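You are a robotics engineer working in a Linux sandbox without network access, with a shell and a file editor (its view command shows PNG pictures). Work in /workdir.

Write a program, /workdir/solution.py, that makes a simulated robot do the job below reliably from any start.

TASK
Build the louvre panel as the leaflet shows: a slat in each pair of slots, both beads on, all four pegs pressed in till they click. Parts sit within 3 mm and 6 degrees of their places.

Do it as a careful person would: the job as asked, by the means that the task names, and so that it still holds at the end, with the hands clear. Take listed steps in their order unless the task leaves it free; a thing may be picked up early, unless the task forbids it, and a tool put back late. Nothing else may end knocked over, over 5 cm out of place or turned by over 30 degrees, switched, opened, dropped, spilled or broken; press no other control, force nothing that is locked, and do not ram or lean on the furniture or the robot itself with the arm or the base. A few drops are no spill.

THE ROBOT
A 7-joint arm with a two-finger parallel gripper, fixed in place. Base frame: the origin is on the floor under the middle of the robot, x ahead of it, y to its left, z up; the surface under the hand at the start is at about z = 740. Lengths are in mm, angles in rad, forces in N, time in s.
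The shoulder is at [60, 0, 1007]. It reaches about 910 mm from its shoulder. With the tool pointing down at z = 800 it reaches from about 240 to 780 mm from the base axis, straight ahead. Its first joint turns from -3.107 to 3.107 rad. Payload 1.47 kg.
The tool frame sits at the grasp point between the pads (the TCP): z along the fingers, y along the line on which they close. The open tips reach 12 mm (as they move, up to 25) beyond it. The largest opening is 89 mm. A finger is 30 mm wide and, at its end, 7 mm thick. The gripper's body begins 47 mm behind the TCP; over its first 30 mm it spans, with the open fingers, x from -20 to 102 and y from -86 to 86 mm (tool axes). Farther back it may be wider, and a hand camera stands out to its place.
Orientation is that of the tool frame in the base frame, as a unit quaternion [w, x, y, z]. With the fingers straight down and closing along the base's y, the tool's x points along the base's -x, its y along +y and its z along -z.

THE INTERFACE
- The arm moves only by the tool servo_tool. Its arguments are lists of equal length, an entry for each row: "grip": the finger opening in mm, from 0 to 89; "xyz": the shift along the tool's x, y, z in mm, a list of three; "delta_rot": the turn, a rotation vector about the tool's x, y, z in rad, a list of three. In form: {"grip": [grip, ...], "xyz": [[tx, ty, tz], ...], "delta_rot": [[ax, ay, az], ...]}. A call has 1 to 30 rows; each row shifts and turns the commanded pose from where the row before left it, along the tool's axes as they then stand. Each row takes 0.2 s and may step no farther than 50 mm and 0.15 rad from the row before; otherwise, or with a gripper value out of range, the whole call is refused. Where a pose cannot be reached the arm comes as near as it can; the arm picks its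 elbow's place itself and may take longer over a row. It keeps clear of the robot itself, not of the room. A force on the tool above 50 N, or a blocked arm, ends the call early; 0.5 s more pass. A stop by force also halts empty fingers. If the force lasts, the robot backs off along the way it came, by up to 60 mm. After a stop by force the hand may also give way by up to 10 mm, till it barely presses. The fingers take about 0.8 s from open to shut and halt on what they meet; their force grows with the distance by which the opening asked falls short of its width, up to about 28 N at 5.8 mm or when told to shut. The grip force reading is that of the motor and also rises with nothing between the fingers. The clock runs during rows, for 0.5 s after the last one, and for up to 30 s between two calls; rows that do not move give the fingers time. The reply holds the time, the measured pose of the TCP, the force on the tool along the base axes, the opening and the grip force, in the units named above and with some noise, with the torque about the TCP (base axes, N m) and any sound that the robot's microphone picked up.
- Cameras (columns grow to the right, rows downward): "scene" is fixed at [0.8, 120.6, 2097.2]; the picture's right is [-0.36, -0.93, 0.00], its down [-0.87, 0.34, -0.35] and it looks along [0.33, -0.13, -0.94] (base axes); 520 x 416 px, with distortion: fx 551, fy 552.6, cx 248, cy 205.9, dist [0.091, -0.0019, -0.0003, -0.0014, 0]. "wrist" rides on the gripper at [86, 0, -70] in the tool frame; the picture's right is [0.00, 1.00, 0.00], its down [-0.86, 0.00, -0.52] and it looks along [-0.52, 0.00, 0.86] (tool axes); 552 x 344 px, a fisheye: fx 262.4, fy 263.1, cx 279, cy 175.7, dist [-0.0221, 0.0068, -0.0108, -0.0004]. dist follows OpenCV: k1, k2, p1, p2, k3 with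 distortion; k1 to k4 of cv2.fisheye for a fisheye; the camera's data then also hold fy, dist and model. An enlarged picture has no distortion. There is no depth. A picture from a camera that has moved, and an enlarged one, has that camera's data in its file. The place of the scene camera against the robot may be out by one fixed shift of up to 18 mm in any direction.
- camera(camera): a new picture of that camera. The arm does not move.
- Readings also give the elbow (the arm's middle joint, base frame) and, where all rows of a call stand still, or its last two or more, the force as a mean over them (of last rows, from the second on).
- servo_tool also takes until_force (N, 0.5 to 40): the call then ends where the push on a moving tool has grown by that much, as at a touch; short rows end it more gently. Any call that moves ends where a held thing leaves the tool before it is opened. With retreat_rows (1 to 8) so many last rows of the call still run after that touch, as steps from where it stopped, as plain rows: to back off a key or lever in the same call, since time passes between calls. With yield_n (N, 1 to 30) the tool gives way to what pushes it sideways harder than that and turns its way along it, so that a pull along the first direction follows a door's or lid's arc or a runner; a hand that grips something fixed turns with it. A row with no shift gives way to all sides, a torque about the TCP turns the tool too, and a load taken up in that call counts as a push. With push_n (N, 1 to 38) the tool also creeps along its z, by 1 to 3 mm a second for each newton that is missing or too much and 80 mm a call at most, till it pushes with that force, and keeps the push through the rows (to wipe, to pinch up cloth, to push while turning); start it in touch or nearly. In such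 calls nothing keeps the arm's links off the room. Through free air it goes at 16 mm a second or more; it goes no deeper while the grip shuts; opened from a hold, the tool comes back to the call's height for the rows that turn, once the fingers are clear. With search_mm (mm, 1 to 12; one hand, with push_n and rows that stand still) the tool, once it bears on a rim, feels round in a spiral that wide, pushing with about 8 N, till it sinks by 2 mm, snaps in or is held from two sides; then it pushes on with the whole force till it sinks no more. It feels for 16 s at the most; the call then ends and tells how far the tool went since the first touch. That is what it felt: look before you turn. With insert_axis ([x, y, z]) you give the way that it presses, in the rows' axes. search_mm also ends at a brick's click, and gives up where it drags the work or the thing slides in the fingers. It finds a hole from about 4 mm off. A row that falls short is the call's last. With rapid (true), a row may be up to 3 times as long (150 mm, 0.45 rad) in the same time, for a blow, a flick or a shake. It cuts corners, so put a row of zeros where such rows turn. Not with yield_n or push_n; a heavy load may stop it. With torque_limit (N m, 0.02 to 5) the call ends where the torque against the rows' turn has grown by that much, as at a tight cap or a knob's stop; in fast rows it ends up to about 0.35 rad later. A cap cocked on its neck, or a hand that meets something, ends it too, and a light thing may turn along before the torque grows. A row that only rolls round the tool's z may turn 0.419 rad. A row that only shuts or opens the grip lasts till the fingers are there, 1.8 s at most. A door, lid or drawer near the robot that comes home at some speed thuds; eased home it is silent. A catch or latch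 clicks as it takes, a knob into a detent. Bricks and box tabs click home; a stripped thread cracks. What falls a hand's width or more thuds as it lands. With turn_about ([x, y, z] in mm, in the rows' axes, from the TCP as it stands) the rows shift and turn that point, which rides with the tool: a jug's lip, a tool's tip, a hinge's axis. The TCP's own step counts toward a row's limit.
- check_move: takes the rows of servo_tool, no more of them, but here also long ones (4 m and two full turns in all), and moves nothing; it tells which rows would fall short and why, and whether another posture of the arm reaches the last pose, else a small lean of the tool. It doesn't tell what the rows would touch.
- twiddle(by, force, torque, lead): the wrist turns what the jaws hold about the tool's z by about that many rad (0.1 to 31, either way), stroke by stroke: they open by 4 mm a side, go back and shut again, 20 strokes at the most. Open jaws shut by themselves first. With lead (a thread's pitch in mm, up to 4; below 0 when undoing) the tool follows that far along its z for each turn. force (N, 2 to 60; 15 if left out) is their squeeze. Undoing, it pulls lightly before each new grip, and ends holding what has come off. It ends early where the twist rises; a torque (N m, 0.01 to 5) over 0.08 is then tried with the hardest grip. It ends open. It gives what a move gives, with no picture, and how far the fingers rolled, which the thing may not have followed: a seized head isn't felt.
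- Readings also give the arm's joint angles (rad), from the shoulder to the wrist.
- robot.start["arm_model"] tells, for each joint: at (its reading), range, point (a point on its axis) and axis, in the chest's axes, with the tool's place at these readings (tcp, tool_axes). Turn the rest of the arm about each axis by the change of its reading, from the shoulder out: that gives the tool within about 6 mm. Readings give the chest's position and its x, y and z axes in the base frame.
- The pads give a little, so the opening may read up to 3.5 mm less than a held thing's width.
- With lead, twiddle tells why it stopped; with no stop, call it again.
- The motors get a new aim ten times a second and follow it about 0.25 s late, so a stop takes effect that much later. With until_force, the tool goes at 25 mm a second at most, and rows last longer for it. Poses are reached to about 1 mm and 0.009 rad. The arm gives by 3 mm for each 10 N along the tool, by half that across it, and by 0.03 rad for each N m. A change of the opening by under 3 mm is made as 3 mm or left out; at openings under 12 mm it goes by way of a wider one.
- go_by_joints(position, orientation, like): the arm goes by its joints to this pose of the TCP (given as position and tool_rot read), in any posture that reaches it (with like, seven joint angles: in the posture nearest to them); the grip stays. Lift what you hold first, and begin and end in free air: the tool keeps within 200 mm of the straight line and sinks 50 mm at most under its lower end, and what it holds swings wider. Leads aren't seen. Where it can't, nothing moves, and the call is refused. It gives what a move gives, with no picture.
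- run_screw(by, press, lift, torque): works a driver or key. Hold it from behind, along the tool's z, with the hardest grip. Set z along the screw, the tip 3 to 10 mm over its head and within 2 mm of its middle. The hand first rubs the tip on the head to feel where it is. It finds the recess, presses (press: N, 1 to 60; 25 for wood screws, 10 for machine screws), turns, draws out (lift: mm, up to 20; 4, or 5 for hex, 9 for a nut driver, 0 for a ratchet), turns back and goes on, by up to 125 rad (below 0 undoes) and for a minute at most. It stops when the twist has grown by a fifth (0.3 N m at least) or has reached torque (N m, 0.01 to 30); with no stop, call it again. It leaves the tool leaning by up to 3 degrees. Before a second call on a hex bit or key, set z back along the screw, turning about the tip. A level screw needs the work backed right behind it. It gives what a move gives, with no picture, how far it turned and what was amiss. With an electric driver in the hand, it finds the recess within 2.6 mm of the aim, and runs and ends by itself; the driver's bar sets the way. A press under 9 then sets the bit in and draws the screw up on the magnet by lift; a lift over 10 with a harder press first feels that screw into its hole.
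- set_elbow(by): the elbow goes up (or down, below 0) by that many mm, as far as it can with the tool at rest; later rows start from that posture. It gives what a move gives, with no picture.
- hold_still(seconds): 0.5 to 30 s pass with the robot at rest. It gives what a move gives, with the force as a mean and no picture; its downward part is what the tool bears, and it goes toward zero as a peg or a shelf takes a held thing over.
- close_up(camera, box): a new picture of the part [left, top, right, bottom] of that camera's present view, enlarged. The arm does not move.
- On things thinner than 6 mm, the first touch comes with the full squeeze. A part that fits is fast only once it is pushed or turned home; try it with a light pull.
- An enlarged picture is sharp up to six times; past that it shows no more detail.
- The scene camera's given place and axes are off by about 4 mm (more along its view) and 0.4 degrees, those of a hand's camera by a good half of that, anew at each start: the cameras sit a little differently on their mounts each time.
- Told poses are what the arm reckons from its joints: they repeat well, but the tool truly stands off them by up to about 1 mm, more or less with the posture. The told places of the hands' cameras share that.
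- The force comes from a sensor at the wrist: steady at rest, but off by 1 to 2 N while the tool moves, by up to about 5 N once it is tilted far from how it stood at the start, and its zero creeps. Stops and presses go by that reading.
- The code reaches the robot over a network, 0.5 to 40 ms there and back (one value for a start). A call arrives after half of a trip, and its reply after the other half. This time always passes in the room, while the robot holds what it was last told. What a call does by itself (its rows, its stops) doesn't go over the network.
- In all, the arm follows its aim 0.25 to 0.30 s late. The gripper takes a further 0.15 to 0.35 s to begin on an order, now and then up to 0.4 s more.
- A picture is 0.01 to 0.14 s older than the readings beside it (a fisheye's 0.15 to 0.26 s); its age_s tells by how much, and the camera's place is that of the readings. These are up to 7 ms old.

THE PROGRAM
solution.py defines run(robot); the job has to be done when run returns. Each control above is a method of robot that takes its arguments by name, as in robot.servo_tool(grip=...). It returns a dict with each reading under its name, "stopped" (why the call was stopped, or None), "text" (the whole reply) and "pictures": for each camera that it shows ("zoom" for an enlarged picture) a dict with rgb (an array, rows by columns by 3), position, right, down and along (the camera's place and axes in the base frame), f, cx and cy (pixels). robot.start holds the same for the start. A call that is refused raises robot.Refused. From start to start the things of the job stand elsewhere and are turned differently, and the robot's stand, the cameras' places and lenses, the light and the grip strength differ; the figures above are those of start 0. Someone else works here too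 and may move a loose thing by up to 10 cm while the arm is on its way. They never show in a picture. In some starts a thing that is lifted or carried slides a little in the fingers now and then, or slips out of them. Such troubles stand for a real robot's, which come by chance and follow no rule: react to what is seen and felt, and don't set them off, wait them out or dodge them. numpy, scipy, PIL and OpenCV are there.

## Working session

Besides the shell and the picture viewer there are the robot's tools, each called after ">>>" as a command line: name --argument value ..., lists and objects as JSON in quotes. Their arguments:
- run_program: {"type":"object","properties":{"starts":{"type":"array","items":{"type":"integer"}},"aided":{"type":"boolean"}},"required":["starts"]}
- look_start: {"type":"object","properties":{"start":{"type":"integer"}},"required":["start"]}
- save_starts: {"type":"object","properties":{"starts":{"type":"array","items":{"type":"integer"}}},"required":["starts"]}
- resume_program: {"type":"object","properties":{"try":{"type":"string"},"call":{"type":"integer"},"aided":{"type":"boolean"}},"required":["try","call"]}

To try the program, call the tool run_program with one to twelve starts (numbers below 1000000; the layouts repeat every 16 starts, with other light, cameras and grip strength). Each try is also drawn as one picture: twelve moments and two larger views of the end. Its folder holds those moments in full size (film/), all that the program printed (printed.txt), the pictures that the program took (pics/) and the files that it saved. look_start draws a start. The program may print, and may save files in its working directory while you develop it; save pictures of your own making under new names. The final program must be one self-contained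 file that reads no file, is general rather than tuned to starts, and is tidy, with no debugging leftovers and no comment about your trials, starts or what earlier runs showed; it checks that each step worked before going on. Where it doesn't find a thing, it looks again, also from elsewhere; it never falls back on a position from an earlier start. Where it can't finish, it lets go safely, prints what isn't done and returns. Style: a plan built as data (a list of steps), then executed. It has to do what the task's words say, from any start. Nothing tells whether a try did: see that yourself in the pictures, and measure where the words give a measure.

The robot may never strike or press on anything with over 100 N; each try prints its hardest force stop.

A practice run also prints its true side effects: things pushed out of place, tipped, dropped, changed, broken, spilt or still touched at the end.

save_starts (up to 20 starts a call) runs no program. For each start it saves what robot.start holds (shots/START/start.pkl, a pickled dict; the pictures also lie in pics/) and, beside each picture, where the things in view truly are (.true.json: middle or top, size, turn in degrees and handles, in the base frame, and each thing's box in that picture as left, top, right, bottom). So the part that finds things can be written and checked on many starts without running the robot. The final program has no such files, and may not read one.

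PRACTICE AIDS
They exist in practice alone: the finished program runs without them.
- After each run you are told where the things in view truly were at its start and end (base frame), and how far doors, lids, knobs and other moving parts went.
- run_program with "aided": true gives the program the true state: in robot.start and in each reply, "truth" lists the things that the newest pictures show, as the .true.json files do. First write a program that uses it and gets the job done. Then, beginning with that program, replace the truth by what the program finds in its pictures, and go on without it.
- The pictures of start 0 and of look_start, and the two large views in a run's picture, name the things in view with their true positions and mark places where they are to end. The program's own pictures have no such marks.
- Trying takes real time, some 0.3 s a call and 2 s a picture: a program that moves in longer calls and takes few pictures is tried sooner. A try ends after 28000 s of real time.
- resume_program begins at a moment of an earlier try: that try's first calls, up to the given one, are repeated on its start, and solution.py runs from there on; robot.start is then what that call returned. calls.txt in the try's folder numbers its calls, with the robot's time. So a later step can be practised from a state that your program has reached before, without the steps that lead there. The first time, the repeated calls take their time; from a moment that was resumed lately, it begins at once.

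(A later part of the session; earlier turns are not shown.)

```bash
cd /workdir && ls && wc -l src/*.py && cat src/70_steps.py
```

```text
build.sh
dev
pics
runs
shots
solution.py
src
start0
tmp
  108 src/10_geometry.py
  105 src/20_parts.py
  110 src/30_arm.py
  321 src/40_vision.py
  209 src/50_bench.py
  482 src/60_worker.py
  478 src/70_steps.py
 1813 total
# ------------------------------------------------------- finding the frame

def colours_at(views, points):
    return np.vstack([view.read(view.rgb, view.pixels(points))[view.sees(points)] for view in views])


def find_frame(worker):
    """Looks over the table till the frame shows; gives its rough pose and the pictures.

    The table, which is the bluest thing in sight, also tells the camera's colour cast.
    """
    eye, shots = worker.eye, []
    for reach, bearings in ((500, (45, 0, -45)), (380, (-20, 20)), (600, (85, 20, -20, -85))):
        shots += [worker.overview(bearing * DEG, reach) for bearing in bearings]
        colours = colours_at([View(picture, eye, WIDE_OPEN) for picture, _ in shots],
                             corners(range(280, 620, 8), range(-350, 350, 8), (TABLE_Z,))) + 0.01
        tints = colours / colours[:, 1:2]
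        blueness = tints[:, 2] - tints[:, 0]
        eye.balance = eye.balance * TABLE_TINT / np.median(tints[blueness > np.median(blueness)], 0)
        found = [entry for picture, target in shots
                 for entry in spot(View(picture, eye, WIDE_OPEN), FRAME, target, 480) if entry[0] > 0.5]
        if found:
            return max(found, key=lambda entry: entry[0])[1], shots
    raise Trouble("the frame is not to be seen")


def calibrate(worker, frame):
    """Sees the frame's holes from several sides, and so finds the frame and the camera's true seat."""
    eye, sights, views = worker.eye, [], []
    outward = heading(frame[:3, 1] * np.sign(frame[:3, 1] @ frame[:3, 3]))
    for yaw, pitch in ((-85, -22), (0, -5), (0, -38), (85, -22), (40, -10), (-40, -10)):
        if len(views) >= 4 and len(sights) >= 12:
            break
        yaw = outward + yaw * DEG
        target = moved(pose(frame[:3, 3]) @ turn(Z, yaw), -25 * X)
        if worker.look_at(target, 270, [(yaw, pitch + change) for change in (0, 12, -12)]):
            view = eye.view(Eye.MEDIUM)
            holes = [(place, find_hole(view, "brightness", frame @ pose(place), 13, 13)) for place in FRAME_HOLES]
            sights += [(view, place, view.pixels(hole)) for place, hole in holes if hole is not None]
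            views.append(view)
    if len(sights) < 8:
        raise Trouble("the frame's holes are not to be seen")

    def unpacked(x):
        return nudge(x[:6] * np.repeat([2.5, 0.004], 3)), frame @ nudge(np.r_[x[6:9], 0, 0, x[9] / 100])

    def misses(x):
        correction, where = unpacked(x)
        return np.concatenate([
            (view.pixels(moved(where, place), view.told @ correction) - pixel) * view.grain(moved(where, place))
            for view, place, pixel in sights] + [0.1 * x[:6]])

    result = least_squares(misses, np.zeros(10), loss="soft_l1", f_scale=0.3)
    if np.median(np.abs(result.fun)) > 0.4:
        raise Trouble("the views of the frame do not agree")
    eye.correction, frame = unpacked(result.x)
    return frame, views


def survey(worker):
    """Finds the frame, the way that its slots lean, the leaflet and the loose parts."""
    eye, bench = worker.eye, worker.bench
    worker.go(raised(worker.arm.aim, max(1.0, TABLE_Z + 350 - worker.arm.aim[2, 3])), step=30)
    rough, shots = find_frame(worker)
    bench.leaflet = find_leaflet([View(picture, eye, WIDE_OPEN) for picture, _ in shots], rough)
    frame, views = calibrate(worker, rough)
    shadows = corners(SLOT_MOUTHS - 3.5, (-67, -65, 65, 67), (0,))
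    bench.frame = min((frame, frame @ turn(Z, np.pi)),
                      key=lambda where: np.median(colours_at(views, moved(where, shadows))))
    bench.fixed = [Thing(CLEATS, frame)]
    bench.table_z = frame[2, 3] - REBATE_HEIGHT
    for picture, target in shots:
        bench.take_stock(View(picture, eye, WIDE_OPEN), target, 480)


# -------------------------------------------------------------------- slats

def slat_grasps(where):
    """Pinches on the faces of a standing slat, at its upper edge."""
    if abs(where[2, 2]) < 0.9:
        return
    outward = np.sign(np.cross(Z, where[:3, 1]) @ where[:3, 3])
    for side, tilt, along in itertools.product((outward, -outward), (0, 10, 20), (0, 20, -20)):
        depth = 11 + 8 * np.sin(tilt * DEG)
        yield Grasp(pinch(moved(where, X * along) + Z * 17.5, side * where[:3, 1], tilt * DEG, 7, (0, depth)), 7, 18)


def on_end_grasps(where):
    return bar_grasps(SLAT, where, Y, (40,), (24, 18), (45, -45, 35, -35, 55, -55), (0,))


def stand_slat(worker, slat):
    """Gets a slat that lies flat into the rack: by its edges on end into one comb, then by its faces into both."""
    slots = worker.bench.rack_places(slat)

    def grasps_of(where, tilts=(45, -45, 35, -35), alongs=(0, -20, 20)):
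        return bar_grasps(SLAT, where, Z, (10,), (6.2,), tilts, alongs)

    def can_go_on(where):
        return worker.plan_move(Thing(SLAT, where), on_end_grasps(where), slots, without=slat)

    if abs(slat.where[2, 1]) < 0.9:
        return None
    on_end = (raised(slot @ shift(x=side * COMB_OFFSET) @ turn(Y, 90 * DEG), 52) for slot in slots for side in (1, -1))
    standing = worker.move(slat, grasps_of(slat.where), filter(can_go_on, on_end))
    if not standing:
        return worker.move_clear(slat, grasps_of(slat.where, (0, 20, -20), (0, 35, -35, 62, -62)), grasps_of)
    return worker.move(standing, on_end_grasps(standing.where), slots)


def slat_place(slot):
    return shift(x=SLOT_MOUTHS[slot]) @ turn(Y, SLOT_LEAN) @ shift(z=-SLAT_SEAT) @ turn(Z, 90 * DEG)


def fit_slat(worker, slot):
    arm, bench = worker.arm, worker.bench

    def seat_for(hold):
        seats = sorted((slat_place(slot) @ turn(Z, yaw) for yaw in (0, np.pi)),
                       key=lambda seat: -(bench.frame @ seat @ inverse(hold))[:3, 0] @ level(bench.frame[:3, 3]))
        return next((seat for seat in seats
                     if worker.can_reach(*[bench.frame @ seat @ shift(z=z) @ inverse(hold) for z in (0, 70)])), None)

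    def grasps_of(where):
        return (grasp for grasp in slat_grasps(where) if seat_for(inverse(grasp.tool) @ where) is not None)

    worker.fetch(SLAT, grasps_of, lambda slat: stand_slat(worker, slat))
    seat = seat_for(worker.held.where)
    for along, across in ((0, 0), (0, 0), (1.5, 0), (-1.5, 0), (0, 1), (0, -1)):
        worker.bring(bench.frame @ seat @ shift(-20 * np.sign(worker.held.where[0, 0]), 0, 70))
        bench.follow_frame(worker.eye.view(Eye.WIDE))
        line = bench.frame @ seat @ shift(along, across)
        worker.go(worker.tool_at(line @ shift(z=52)), step=6)
        if arm.line(worker.tool_at(line @ shift(z=27)), step=1.5, touch=7):
            break
        worker.go(worker.tool_at(line @ shift(z=55)), step=5)
    else:
        raise Trouble("the slat does not enter its slots")
    short = next((z for z in np.arange(-1.5, 27) if worker.gap(
        [worker.tool_at(line @ shift(z=z))], 13, frame_boxes(bench.frame)) > 0.8), 27)
    arm.line(worker.tool_at(line @ shift(z=short)), step=2.5, touch=10)
    print('slat in', short, (inverse(line) @ arm.at @ worker.held.where)[2, 3])  #dev
    worker.let_go(6.5)


def slat_is_in(worker, slot):
    """Sees the slat in its slots and, unless the fingers took it all the way, pushes it home."""
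    arm, bench, place = worker.arm, worker.bench, slat_place(slot)
    view, _ = worker.look_at_panel()
    seat = bench.frame @ place
    print('slat pale', view.colour_at("pale", moved(seat, corners(range(-50, 51, 10), (0,), (8, 15)))).mean())  #dev
    if view.colour_at("pale", moved(seat, corners(range(-50, 51, 10), (0,), (8, 15)))).mean() < 0.6:
        return False
    if not worker.last_seen or moved(inverse(seat), worker.last_seen.place)[2] > 1.5:
        crest = moved(bench.frame, X * (SLOT_MOUTHS[slot] - 3))
        closing = bench.frame[:3, 1] * np.sign(np.cross(Z, bench.frame[:3, 1]) @ crest)
        tool = worker.poke(crest, closing, seat[:3, 2] * 45)
        touched = not all(arm.line(pose(seat[:3, 2] * z) @ tool, step, touch=6) for z, step in ((3, 2.5), (-7, 1)))
        proud = arm.at[2, 3] - tool[2, 3]
        print('slat pushed', touched, proud, arm.force)  #dev
        worker.withdraw()
        if proud > 1.2 or not touched:
            return False
    bench.built["slat", slot] = Thing(SLAT, place)
    return True


# -------------------------------------------------------------------- beads

def bead_grasps(where):
    """Pinches across a bead; the camera is to see one of its holes."""
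    return bar_grasps(BEAD, where, Y, (10,), (8,), (0, 15, 30), (25, 45, 10, 65, -10, -40))


def bead_place(side):
    return turn(Z, np.pi * side) @ BEAD_PLACE


def fit_bead(worker, side):
    """Sets one end of a bead in the rebate, slides it to the corner, lowers the other and draws both to the rim."""
    arm = worker.arm
    seat = worker.bench.frame @ bead_place(side)

    def grasps_of(where):
        return (grasp for grasp in bead_grasps(where)
                if worker.can_reach(*[raised(seat, height) @ inverse(where) @ grasp.tool for height in (0, 60)]))

    worker.fetch(BEAD, grasps_of, lambda bead: worker.move_clear(bead, bead_grasps(bead.where), grasps_of))
    worker.bring(seat @ shift(0, -2, 30))
    for end in (1, -1):
        tilt = turn(Y, end * 3 * DEG)
        worker.go(worker.tool_at(seat @ shift(-5 * end, -3, 20) @ tilt), step=4)
        for stop in (shift(-5 * end, -3, 6.5) @ tilt, shift(2.5 * end, -3, 6.5) @ tilt,
                     shift(2 * end, -3, -1), shift(0, 3, -1)):
            arm.line(worker.tool_at(seat @ stop), step=1.5, touch=12)
            worker.check_load()
            print('bead at', (inverse(seat) @ arm.at @ worker.held.where)[:3, 3], seat[:3, :3].T @ arm.force)  #dev
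        if worker.last_seen.place[2] - seat[2, 3] < 1:
            return worker.let_go(10)
        worker.go(raised(arm.aim, 12), step=3)
    raise Trouble("the bead does not drop into its rebate")


def push_bead(worker, view, side):
    """Pushes a bead that lies in its rebate, but off the rim, back against the rim."""
    arm, seat = worker.arm, worker.bench.frame @ bead_place(side)
    bead = measure(view, BEAD, seat @ shift(y=-5), seat[:3, :3], (1, 15, 0, 0, 0, 0.04), (16, 8, 4, 2, 1))
    outward, offsets = seat[:3, 1], moved(inverse(seat), bead.core())[:, 1]
    if bead.sure and offsets.min() < 0:
        tool = worker.poke(bead.place - 25 * outward - Z, outward, Z * 30)
        if arm.line(tool, step=3, touch=4):
            arm.line(pose((8 - offsets.mean()) * outward) @ tool, step=1, touch=6)
            print('bead pushed', offsets.mean(), (arm.at - tool)[:3, 3] @ outward, arm.force)  #dev
            arm.line(pose(-4 * outward) @ arm.aim, step=1)
        worker.withdraw()


def aligned_holes(worker, wanted):
    """The open holes, once the wanted ones show and none is out of place. Beads that have shifted are pushed back."""
    bench = worker.bench
    for yaw in (0, 0, 12, -12):
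        view, holes = worker.look_at_panel(yaw * DEG)
        errors = [moved(inverse(bench.frame), hole) - bench.mouths()[index] for index, hole in holes.items()]
        if all(index in holes for index in wanted) and np.abs(errors).max() < 1.1:
            return holes
        for side in range(2):
            if ("bead", side) in bench.built:
                push_bead(worker, view, side)
    raise Trouble("the holes of the beads are not seen over those of the frame")


def bead_is_on(worker, side):
    """Sees the bead lie in its rebate, with its holes over those of the frame."""
    bench, bead = worker.bench, Thing(BEAD, bead_place(side))
    view, _ = worker.look_at_panel()
    if view.colour_at("green", moved(bench.frame, bead.core())).mean() < 0.6:
        return False
    bench.built["bead", side] = bead
    if attempt(worker, aligned_holes, range(len(FRAME_HOLES))):
        return True
    del bench.built["bead", side]
    return False


# --------------------------------------------------------------------- pegs

def peg_pinches(where, point, closing, width, ways, deepest=np.inf):
    """Pinches at a point of a lying peg, as deep as the table allows.

    Each way is a tilt, a roll about the peg, and the place of the point across the pads.
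    """
    table_z, opening = where[2, 3] - PEG.rests[0][2, 3], width + 9
    tips = corners((-PAD_HALF, PAD_HALF), (-opening / 2 - 7, opening / 2 + 7), (tip_reach(width),))
    for tilt, roll, aside in ways:
        tool = where @ turn(Z, roll * DEG) @ inverse(where) @ pinch(point, closing, tilt * DEG, width, (aside, 0))
        depth = (moved(tool, tips)[:, 2].min() - table_z - 0.8) / -tool[2, 2]
        if depth > 2:
            yield Grasp(tool @ shift(z=min(depth, deepest)), width, opening)


def peg_grasps(where, tilts):
    """Pinches on a lying peg's head from behind, so that its shank stands out past the tips."""
    return peg_pinches(where, where[:3, 3], np.cross(where[:3, 2], Z), 15, [(tilt, 0, -11) for tilt in tilts], 4.5)


def peg_shifting_grasps(where):
    """Any pinch, across the head, end to end or across the shank, that serves to lay a peg elsewhere."""
    across = np.cross(where[:3, 2], Z)
    for place, closing, width, rolls in ((0, across, 15, (0, 15, -15)), (13, where[:3, 2], 39, (0,)),
                                         (24, across, 7, (0, 8, -8, 15, -15))):
        for roll, tilt, side in itertools.product(rolls, (0, 20, -20, 35, 50, -35), (1, -1)):
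            ways = [(tilt, roll, aside) for aside in ((-10 * np.sign(tilt),) if tilt else (0, 11, -11))]
            for grasp in peg_pinches(where, moved(where, Z * place), side * closing, width, ways):
                head = moved(inverse(grasp.tool) @ where, PEG.solids[0])
                if width > 7 or np.abs(head[:, 0]).min() > PAD_HALF:
                    yield grasp


def peg_place(index):
    return pose(FRAME_HOLES[index] + Z * (BEAD_HEIGHT + PEG_HEAD / 2)) @ turn(X, np.pi)


def peg_entry(worker, hole, hold):
    """The easiest pose of the tool that holds a peg upright at a hole and has room to push it in, or None."""
    options, obstacles = [], worker.bench.obstacles()
    for yaw in range(0, 360, 15):
        tool = pose(hole + Z * PEG_TIP) @ turn(X, np.pi) @ turn(Z, yaw * DEG) @ inverse(hold)
        lowest, *above = (raised(tool, height) for height in (-PEG_CAUGHT, 20, 45))
        if (worker.gap([lowest], 15, obstacles) > 2 and worker.gap([lowest], 25, obstacles) > 1
                and worker.gap(above, 25, obstacles) > 12 and worker.can_reach(raised(lowest, -5), *above)):
            joints = worker.solve(lowest)
            if joints is not None:
                options.append((abs(joints[6]) + abs(joints[4]) + 3 * abs(joints[3] - 2), tool))
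    return min(options, key=lambda option: option[0])[1] if options else None


def sight_hole(worker, hole):
    """Finds the held peg's tip, which rests on the bead, and the hole beside it in one picture."""
    guess = worker.arm.at @ worker.held.where
    guess = raised(guess, hole[2] - moved(guess, Z * PEG_TIP)[2])
    view = worker.eye.view_of(np.vstack([moved(guess, SHANK.skin), hole + turned([(0, 8)])]))
    red, green, _ = cv2.split(cv2.GaussianBlur(view.rgb, (0, 0), 0.8))
    view.colours["brown"] = ramp((red - green) / (red + green + 0.05), 0.03, 0.2)  # the bead tints the hue
    view.cover([moved(guess, turned([(0, 6), (23, 6)]))])
    axes = pose_yz(0, level(view.tool[:3, 1]), Z)[:3, :3]
    shank = measure(view, SHANK, guess, axes, (0, 1, 4, 0, 0, 0), (5, 3, 1.5, 0.8))
    tip, camera = moved(shank.where, Z * PEG_TIP), view.camera[:3, 3]
    expected = camera + (hole - camera) * (tip - camera)[2] / (hole - camera)[2]
    mouth = find_hole(view, "brightness", pose(expected, axes), 8, 4)
    print('way', shank.grade, tip, hole, expected, mouth)  #dev
    if mouth is None or shank.grade < 0.3:
        raise Trouble("the peg's tip and its hole cannot be made out")
    worker.held = Thing(PEG, inverse(view.tool) @ shank.where)
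    return mouth


def set_peg(worker, index):
    """Rests a peg's tip on the bead beside its hole, sees how far off the hole is, and stands the peg in it."""
    arm, bench = worker.arm, worker.bench

    def tip_at(tool):
        return moved(tool @ worker.held.where, Z * PEG_TIP)

    if ("peg", index) in bench.built:
        return None
    hole = aligned_holes(worker, [index])[index]
    tilts = [tilt for tilt in (50, 55, 45, 40) for grasp in peg_grasps(PEG.rests[0], [tilt])
             if peg_entry(worker, hole, inverse(grasp.tool) @ PEG.rests[0]) is not None]
    grasps_of = functools.partial(peg_grasps, tilts=tilts)
    worker.fetch(PEG, grasps_of, lambda peg: worker.move_clear(peg, peg_shifting_grasps(peg.where), grasps_of))
    along, inward = bench.frame[:3, 0], -bench.frame[:3, 1] * np.sign(FRAME_HOLES[index, 1])
    tool = peg_entry(worker, hole, worker.held.where)
    if tool is None:
        raise Trouble("the peg's hole is out of reach")
    beside = pose(3 * inward - 12 * along * np.sign(along @ tool[:3, 0])) @ tool
    worker.travel(raised(tool, 20))
    for _ in range(3):
        worker.go(raised(beside, 10), step=4)
        if arm.line(raised(beside, -8), step=0.7, touch=2.5):
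            raise Trouble("the peg's tip does not meet the bead")
        worker.check_load()
        mouth = sight_hole(worker, hole)
        tool = pose(mouth - tip_at(arm.aim)) @ arm.aim
        for stop in (raised(arm.aim, 9), raised(tool, 9), raised(tool, 3)):
            worker.go(stop, step=3)
        print('stray', tip_at(arm.at) - mouth)  #dev
        tool = pose((mouth - tip_at(arm.at)) * [0.7, 0.7, 0]) @ tool
        worker.go(raised(tool, 1.5))
        idle = arm.force[2]
        arm.line(raised(tool, -4), step=1, touch=6)
        print('peg first', tip_at(arm.at) - mouth, arm.force)  #dev
        for depth in (15, 16.5, 18):
            if 0.9 < (mouth - tip_at(arm.at))[2] < PEG_CAUGHT and arm.force[2] - idle < 12:
                arm.line(raised(tool, -depth), step=1.5, touch=14)
        worker.check_load()
        print('peg in', round(tool[2, 3] - arm.aim[2, 3]), tip_at(arm.at) - mouth, arm.force)  #dev
        if (mouth - tip_at(arm.at))[2] >= PEG_CAUGHT:
            arm.line(raised(arm.aim, arm.at[2, 3] - arm.aim[2, 3]))
            return worker.let_go(26)
        worker.go(raised(tool, 10), step=3)
    raise Trouble("the peg does not enter its hole")


def press_peg(worker, top):
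    """Presses a standing peg down till it clicks; True if it did, or if its top is felt at that point."""
    arm = worker.arm
    tool = worker.poke(top, np.cross(top - arm.kinematics.shoulder, Z), Z * 36)
    idle, clicks = arm.force, arm.clicks
    arm.line(raised(tool, -2), step=2, touch=3)
    print('peg top', arm.at[2, 3] - tool[2, 3])  #dev
    touch = arm.at[:3, 3]
    while arm.clicks == clicks and arm.force[2] - idle[2] < 38 and arm.aim[2, 3] > tool[2, 3] - 24:
        # The arm gives sideways under load, which cocks the peg: steer against that, and rock a peg that binds.
        ease = np.clip(0.15 * (arm.force - idle) + 0.8 * (touch - arm.at[:3, 3]), -1.2, 1.2) * [1, 1, 0]
        rocks = 1.2 * np.array([X, Y, -X, -Y]) if arm.force[2] - idle[2] > 12 else []
        if not all(arm.line(stop, step=1.2) for stop in [pose(way) @ arm.aim for way in (*rocks, ease - 2.2 * Z)]):
            break
    print('press', arm.at[:3, 3] - tool[:3, 3], arm.force - idle, arm.clicks)  #dev
    return arm.clicks > clicks or abs(arm.at[2, 3] - tool[2, 3] + 1.5) < 1.5


def peg_is_home(worker, index):
    """Sees the peg stand in its hole, and presses it home."""
    bench, place = worker.bench, peg_place(index)
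    bench.built["peg", index] = Thing(PEG, raised(place, 22))
    view, _ = worker.look_at_panel()
    top = moved(bench.frame @ place, -Z * PEG_HEAD / 2)
    print('peg brown', view.colour_at("brown", top + corners((0,), (0,), range(-4, 9, 2))))  #dev
    if view.colour_at("brown", top + corners((0,), (0,), range(-4, 9, 2))).mean() < 0.3:
        del bench.built["peg", index]
        return False
    is_home = press_peg(worker, top)
    if is_home:
        bench.built["peg", index] = Thing(PEG, place)
    worker.withdraw()
    return is_home


# ------------------------------------------------------ parts that went astray

def retrieve(worker, stray):
    """Puts a slat or bead that lies any way back into the rack or flat on the table."""
    part, where, tilts, alongs = stray.part, stray.where, (0, 20, -20), (0, 20, -20, 40, -40, 60, -60)
    if part is BEAD:
        return worker.move_clear(stray, bar_grasps(part, where, Y, (18, 10), (12, 8), tilts, alongs))
    slots = worker.bench.rack_places(stray)
    if abs(where[2, 0]) > 0.9:
        return worker.move(stray, on_end_grasps(where), slots)
    by_edges = list(bar_grasps(part, where, Z, (14, 7), (10, 6), tilts, alongs))
    if abs(where[2, 1]) > 0.82:
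        across = level(np.cross(where[:3, 0], Z))
        levelled = pose_yz(where[:3, 3], np.cross(across, where[:3, 0]), across)
        by_edges[:0] = bar_grasps(part, levelled, Z, (14, 7), (12,), tilts, alongs)
    return (worker.move(stray, bar_grasps(part, where, Y, (18, 10), (14, 9), tilts, alongs), slots)
            or worker.move_clear(stray, by_edges))


def gather(worker):
    """Looks for the parts that went astray and retrieves them, as well as those that had to be left before."""
    bench = worker.bench
    for stray in [thing for thing in bench.loose if not bench.is_resting(thing, 3)]:
        attempt(worker, retrieve, stray)
    for _ in range(10):
        if worker.last_seen:
            worker.missing.insert(0, (worker.last_seen.part, worker.last_seen.place))
            worker.last_seen = None
        if not worker.missing:
            return
        stray = attempt(worker, Worker.search, *worker.missing.pop(0))
        if stray:
            bench.loose.append(stray)
            if not bench.is_resting(stray, 3):
                attempt(worker, retrieve, stray)


# --------------------------------------------------------------------- plan

Step = collections.namedtuple("Step", "name do check arguments")

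TRIES = 6
PLAN = ([Step("find the frame", survey, lambda worker: worker.bench.frame is not None, ())]
        + [Step(f"fit slat {slot + 1}", fit_slat, slat_is_in, (slot,)) for slot in range(7)]
        + [Step(f"fit bead {side + 1}", fit_bead, bead_is_on, (side,)) for side in range(2)]
        + [Step(f"fit peg {hole + 1}", set_peg, peg_is_home, (hole,)) for hole in range(4)])


def attempt(worker, action, *arguments):
    """Runs an action; after a trouble, frees the hand and gives None."""
    troubles = (Trouble, worker.arm.robot.Refused)
    try:
        return action(worker, *arguments)
    except troubles as trouble:
        print(f"Trouble: {trouble}")
    for remedy in (worker.recover, worker.recover, worker.set_down):
        with contextlib.suppress(*troubles):
            return remedy()
        print('Trouble in recovery')  #dev
    return None


def carry_out(worker, step):
    """Tries a step till its check passes; between tries, looks for the part that it left behind."""
    for _ in range(TRIES):
        print('==', step.name)  #dev
        gather(worker)
        attempt(worker, step.do, *step.arguments)
        if any(attempt(worker, step.check, *step.arguments) for _ in range(2)):
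            worker.last_seen = None
            return True
        print('Trouble check failed')  #dev
    return False


def run(robot):
    worker = Worker(robot)
    left = list(itertools.dropwhile(functools.partial(carry_out, worker), PLAN))
    attempt(worker, Worker.stand_back)
    print("Not done: " + ", ".join(step.name for step in left) if left else "The panel is built.")
```

```bash
cd /workdir && cat src/20_parts.py src/30_arm.py
```

```text
# ------------------------------------------------------------------- parts

TABLE_Z = 740.0      # first guess; measured together with the frame
TABLE_TINT = np.array([0.88, 1.0, 1.2])
WIDE_OPEN = 89.0
PAD_HALF = 15.5      # half the width of a finger
HOVER = 50.0         # height over a grasp for the last look

# The frame's axes: origin amid its holes on the rebate's floor, x along the
# beads toward the side that the slots lean to, z up.
REBATE_HEIGHT, RIM = 35.0, 4.0
FRAME_PLAY = 3.5     # the most that the frame can shift between its cleats
FRAME_HOLES = corners((-100, 100), (-78, 78), (0,))
SLOT_LEAN = 35 * DEG
SLOT_MOUTHS = 10.3 + 36.0 * np.arange(-3, 4)
SLAT_SEAT = 19.4     # from a slot's mouth down to the middle of its slat
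COMB_OFFSET = 48.0   # from the rack's middle line to either comb
BEAD_HEIGHT = 14.0
BEAD_HOLES = corners((-100, 100), (4.5,), (7,))
BEAD_PLACE = shift(y=73.5, z=7)
PANEL_HOLES = corners((-100, 100), (-78.5, 78.5), (BEAD_HEIGHT,))  # with the beads against the rim
BLOCK_HOLES = corners((-66, -22, 22, 66), (0,), (15,))
PEG_TIP, PEG_HEAD = 32.5, 13.0
PEG_CAUGHT = 12.2    # till it is this deep in its hole, a peg springs back
PEG_SLOPE = 9 * DEG  # a lying peg rests on its head and its tip
LEAFLET_LEAN = 27 * DEG


def bevelled(size, bevel):
    half = np.array(size) / 2
    return np.vstack([corners(*[(-h, h) for h in half - bevel * (1 - axis)]) for axis in np.eye(3)])


def turned(profile):
    angles = np.arange(0, 360, 10) * DEG
    return np.array([(r * np.cos(a), r * np.sin(a), z) for z, r in profile for a in angles])


class Part:
    """A kind of thing: its colour, its convex solids and the ways it rests over the table."""

    def __init__(self, name, colour, solids, rests, yaws):
        self.name, self.colour, self.solids, self.rests = name, colour, solids, rests
        self.yaws = np.array(yaws) * DEG
        self.vertices = np.vstack(solids)
        self.ranges = [np.column_stack([solid.min(0), solid.max(0)]) for solid in solids]
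        self.skin = np.vstack([box_skin(*ranges, 8) for ranges in self.ranges])
        self.radius = np.linalg.norm(self.vertices, axis=1).max()

    def boxes(self, where):
        return [Box(where, *ranges) for ranges in self.ranges]


SLAT = Part("slat", "pale", [bevelled((139, 7, 35), 1.5)],
            [shift(z=23.5), shift(z=3.5) @ turn(X, 90 * DEG)], range(0, 180, 4))
BEAD = Part("bead", "green", [bevelled((283, 26, 14), 0.5)], [shift(z=7)], range(0, 180, 4))
PEG = Part("peg", "brown",
           [turned([(-6.5, 5.5), (-4.5, 7.5), (6.5, 7.5)]), turned([(6.5, 3.5), (31, 3.5), (PEG_TIP, 2)])],
           [shift(z=8.4) @ turn(Y, 90 * DEG + PEG_SLOPE)], range(0, 360, 15))
SHANK = Part("peg", "brown", [turned([(6.5, 3.5), (31, 3.5)])], [], [])  # less the chamfer, which mirrors the bead
BLOCK = Part("block", "wood", [bevelled((184, 40, 30), 0.5)], [shift(z=15)], range(0, 180, 5))
COMB = Part("rack", "brown",  # the piece of the rack around one slat
            [corners(xs, (-17, 17), (-23.5, -4)) for xs in ((-59, -38), (38, 59))], [], [])
CLEATS = Part("cleats", "brown",  # they hold the frame, with some play
              [corners(xs, ys, (-35, -21)) * (side, side, 1)
               for xs, ys in (((170, 190), (-32, 32)), ((-52, 52), (97, 117))) for side in (1, -1)], [], [])
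FRAME = Part("frame", "wood",
             [corners(xs, ys, (-REBATE_HEIGHT, RIM)) for xs, ys in (
                 ((-170, -142), (-97, 97)), ((142, 170), (-97, 97)),
                 ((-142, 142), (-97, -60)), ((-142, 142), (60, 97)))],
             [shift(z=REBATE_HEIGHT)], range(0, 180, 4))


def frame_boxes(frame):
    low = -REBATE_HEIGHT
    half = [((142, 170), (-97, 97), (low, RIM)), ((-142, 142), (87, 97), (low, RIM)), ((-142, 142), (60, 87), (low, 0))]
    return [Box(frame @ turn(Z, yaw), *ranges) for yaw in (0, np.pi) for ranges in half]


def tip_reach(opening):
    """How far the finger tips stand out beyond the TCP."""
    return np.interp(opening, (0, 20, 45, 65, 89), (24.6, 25.0, 23.4, 19.8, 12.0))


def hand_boxes(opening):
    """The ranges of the hand's pieces in the tool's axes: those of the fingers, those of the body."""
    tip, gap = tip_reach(opening), opening / 2
    finger = [((-PAD_HALF, PAD_HALF), (gap, gap + 7), (tip - 40, tip)),
              ((-8, 8), (gap + 7, gap + 14), (tip - 40, tip - 9)),
              ((-15, 15), (gap + 2, gap + 19), (tip - 50, tip - 40)),
              ((-15, 15), (gap + 5, gap + 33), (tip - 57, tip - 50)),
              ((-12, 12), (gap + 5, min(gap + 52, 86)), (tip - 72, tip - 57))]
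    fingers = finger + [(xs, (-ys[1], -ys[0]), zs) for xs, ys, zs in finger]
    body = [((-28, 28), (-53, 53), (-80, -47)), ((-37, 37), (-53, 53), (-150, -80)),
            ((70, 108), (-13, 13), (-96, -60)), ((37, 80), (-6, 6), (-125, -85)),
            ((-56, -33), (-15, 15), (-122, -80)), ((-40, 40), (-40, 40), (-290, -150))]
    return fingers, body


@functools.lru_cache(maxsize=None)
def hand_skin(opening):
    fingers, body = hand_boxes(opening)
    return np.vstack([box_skin(*ranges, 6) for ranges in fingers] + [box_skin(*ranges, 18) for ranges in body])


# --------------------------------------------------------------------- arm

class Kinematics:
    """The arm's joints, from the model that the robot tells."""

    def __init__(self, start):
        model = start["arm_model"]
        chest = pose(start["chest position"], np.transpose(start["chest axes"]))
        self.zero = np.array(model["at"])
        self.low, self.high = np.transpose(model["range"]) + [[0.12], [-0.12]]
        self.low[3] = 0.65  # short of the stretched elbow
        self.points = moved(chest, model["point"])
        self.axes = unit(np.array(model["axis"]) @ chest[:3, :3].T)
        axes = Rotation.from_matrix(np.transpose(model["tool_axes"])).as_matrix()
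        self.tool = chest @ pose(model["tcp"], axes)
        self.shoulder = self.points[0]

    def forward(self, joints):
        """The tool's pose, and a point and an axis for each joint."""
        turns = Rotation.from_rotvec(self.axes * (joints - self.zero)[:, None]).as_matrix()
        chain, points, axes = np.eye(4), [], []
        for point, axis, rotation in zip(self.points, self.axes, turns):
            points.append(moved(chain, point))
            axes.append(chain[:3, :3] @ axis)
            chain = chain @ pose(point - rotation @ point, rotation)
        return chain @ self.tool, np.array(points), np.array(axes)

    def solve(self, goal):
        """Joint angles that reach a pose with the elbow up and not far behind the robot, or None."""
        wrist = moved(goal, [0, 0, -247]) - self.shoulder
        if np.linalg.norm(wrist) > 720:
            return None
        joints = np.array([heading(wrist), 0, 0, 1.9, 0, 1.24, 0])
        rest = inverse(self.forward(joints)[0]) @ goal
        joints[6] = np.arctan2(rest[1, 0] - rest[0, 1], rest[0, 0] + rest[1, 1])
        ease = np.array([1, 1, 0.1, 1, 0.6, 1, 1])
        for _ in range(50):
            tool, points, axes = self.forward(joints)
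            error = (step_between(tool, goal).reshape(2, 3) @ tool[:3, :3].T / [[300], [1]]).ravel()
            if np.linalg.norm(error) < 1e-3:
                return joints if joints[1] > -0.68 else None
            slope = np.vstack([np.cross(axes, tool[:3, 3] - points).T / 300, axes.T])
            step = ease * (slope.T @ np.linalg.solve(slope * ease @ slope.T + 1e-3 * np.eye(6), error))
            joints = np.clip(joints + step * min(1, 0.3 / np.abs(step).max()), self.low, self.high)
        return None


class Arm:
    """Moves the tool and keeps track of the pose that was last commanded."""

    def __init__(self, robot):
        self.robot = robot
        self.kinematics = Kinematics(robot.start)
        self.opening, self.clicks = WIDE_OPEN, 0
        self.note(robot.start)
        self.aim = self.at

    def note(self, reply):
        w, x, y, z = reply["tool_rot"]
        self.at = pose(reply["position"], Rotation.from_quat([x, y, z, w]).as_matrix())
        self.joints = np.array(reply["joint angles"])
        self.force = np.array(reply["wrist_force"])
        self.width = reply["width"]
        self.clicks += any(sound in str(reply.get("heard")) for sound in ("snap", "click"))
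        return not reply["stopped"]

    def line(self, goal, step=20.0, touch=None):
        """Goes straight to a pose; False if it stopped short, as at a touch of that force."""
        distance, angle = apart(self.aim, goal)
        count = max(1, int(np.ceil(max(distance / step, angle / 0.1))))
        whole = step_between(self.aim, goal)
        way = [self.aim @ nudge(whole * i / count) for i in range(count + 1)]
        rows = [step_between(a, b) for a, b in zip(way, way[1:])]
        options = {"until_force": touch} if touch else {}
        for first in range(0, count, 30):
            batch = rows[first:first + 30]
            went = self.note(self.robot.servo_tool(
                grip=[self.opening] * len(batch), xyz=[row[:3].tolist() for row in batch],
                delta_rot=[row[3:].tolist() for row in batch], **options))
            if not went:
                weighted = whole * np.repeat([1, 100 ** 2], 3)
                share = step_between(way[0], self.at) @ weighted / max(whole @ weighted, 1e-9)
                self.aim = way[0] @ nudge(whole * share)
                if apart(self.aim, self.at)[0] > 3:
                    self.aim = self.at
                return False
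        self.aim = goal
        return True

    def swing(self, goal, joints):
        """Goes to a pose by the joints, in halves if that is refused. This also sets the commanded pose anew."""
        x, y, z, w = Rotation.from_matrix(goal[:3, :3]).as_quat().tolist()
        try:
            went = self.note(self.robot.go_by_joints(
                position=goal[:3, 3].tolist(), orientation=[w, x, y, z], like=joints.tolist()))
        except self.robot.Refused:
            half_way = (self.joints + joints) / 2
            return (np.abs(joints - self.joints).max() > 0.5
                    and self.swing(self.kinematics.forward(half_way)[0], half_way) and self.swing(goal, joints))
        self.aim = goal if went else self.at
        return went

    def grip(self, opening):
        self.opening = float(opening)
        self.line(self.aim)

    def rest(self):
        self.note(self.robot.hold_still(seconds=0.5))
```

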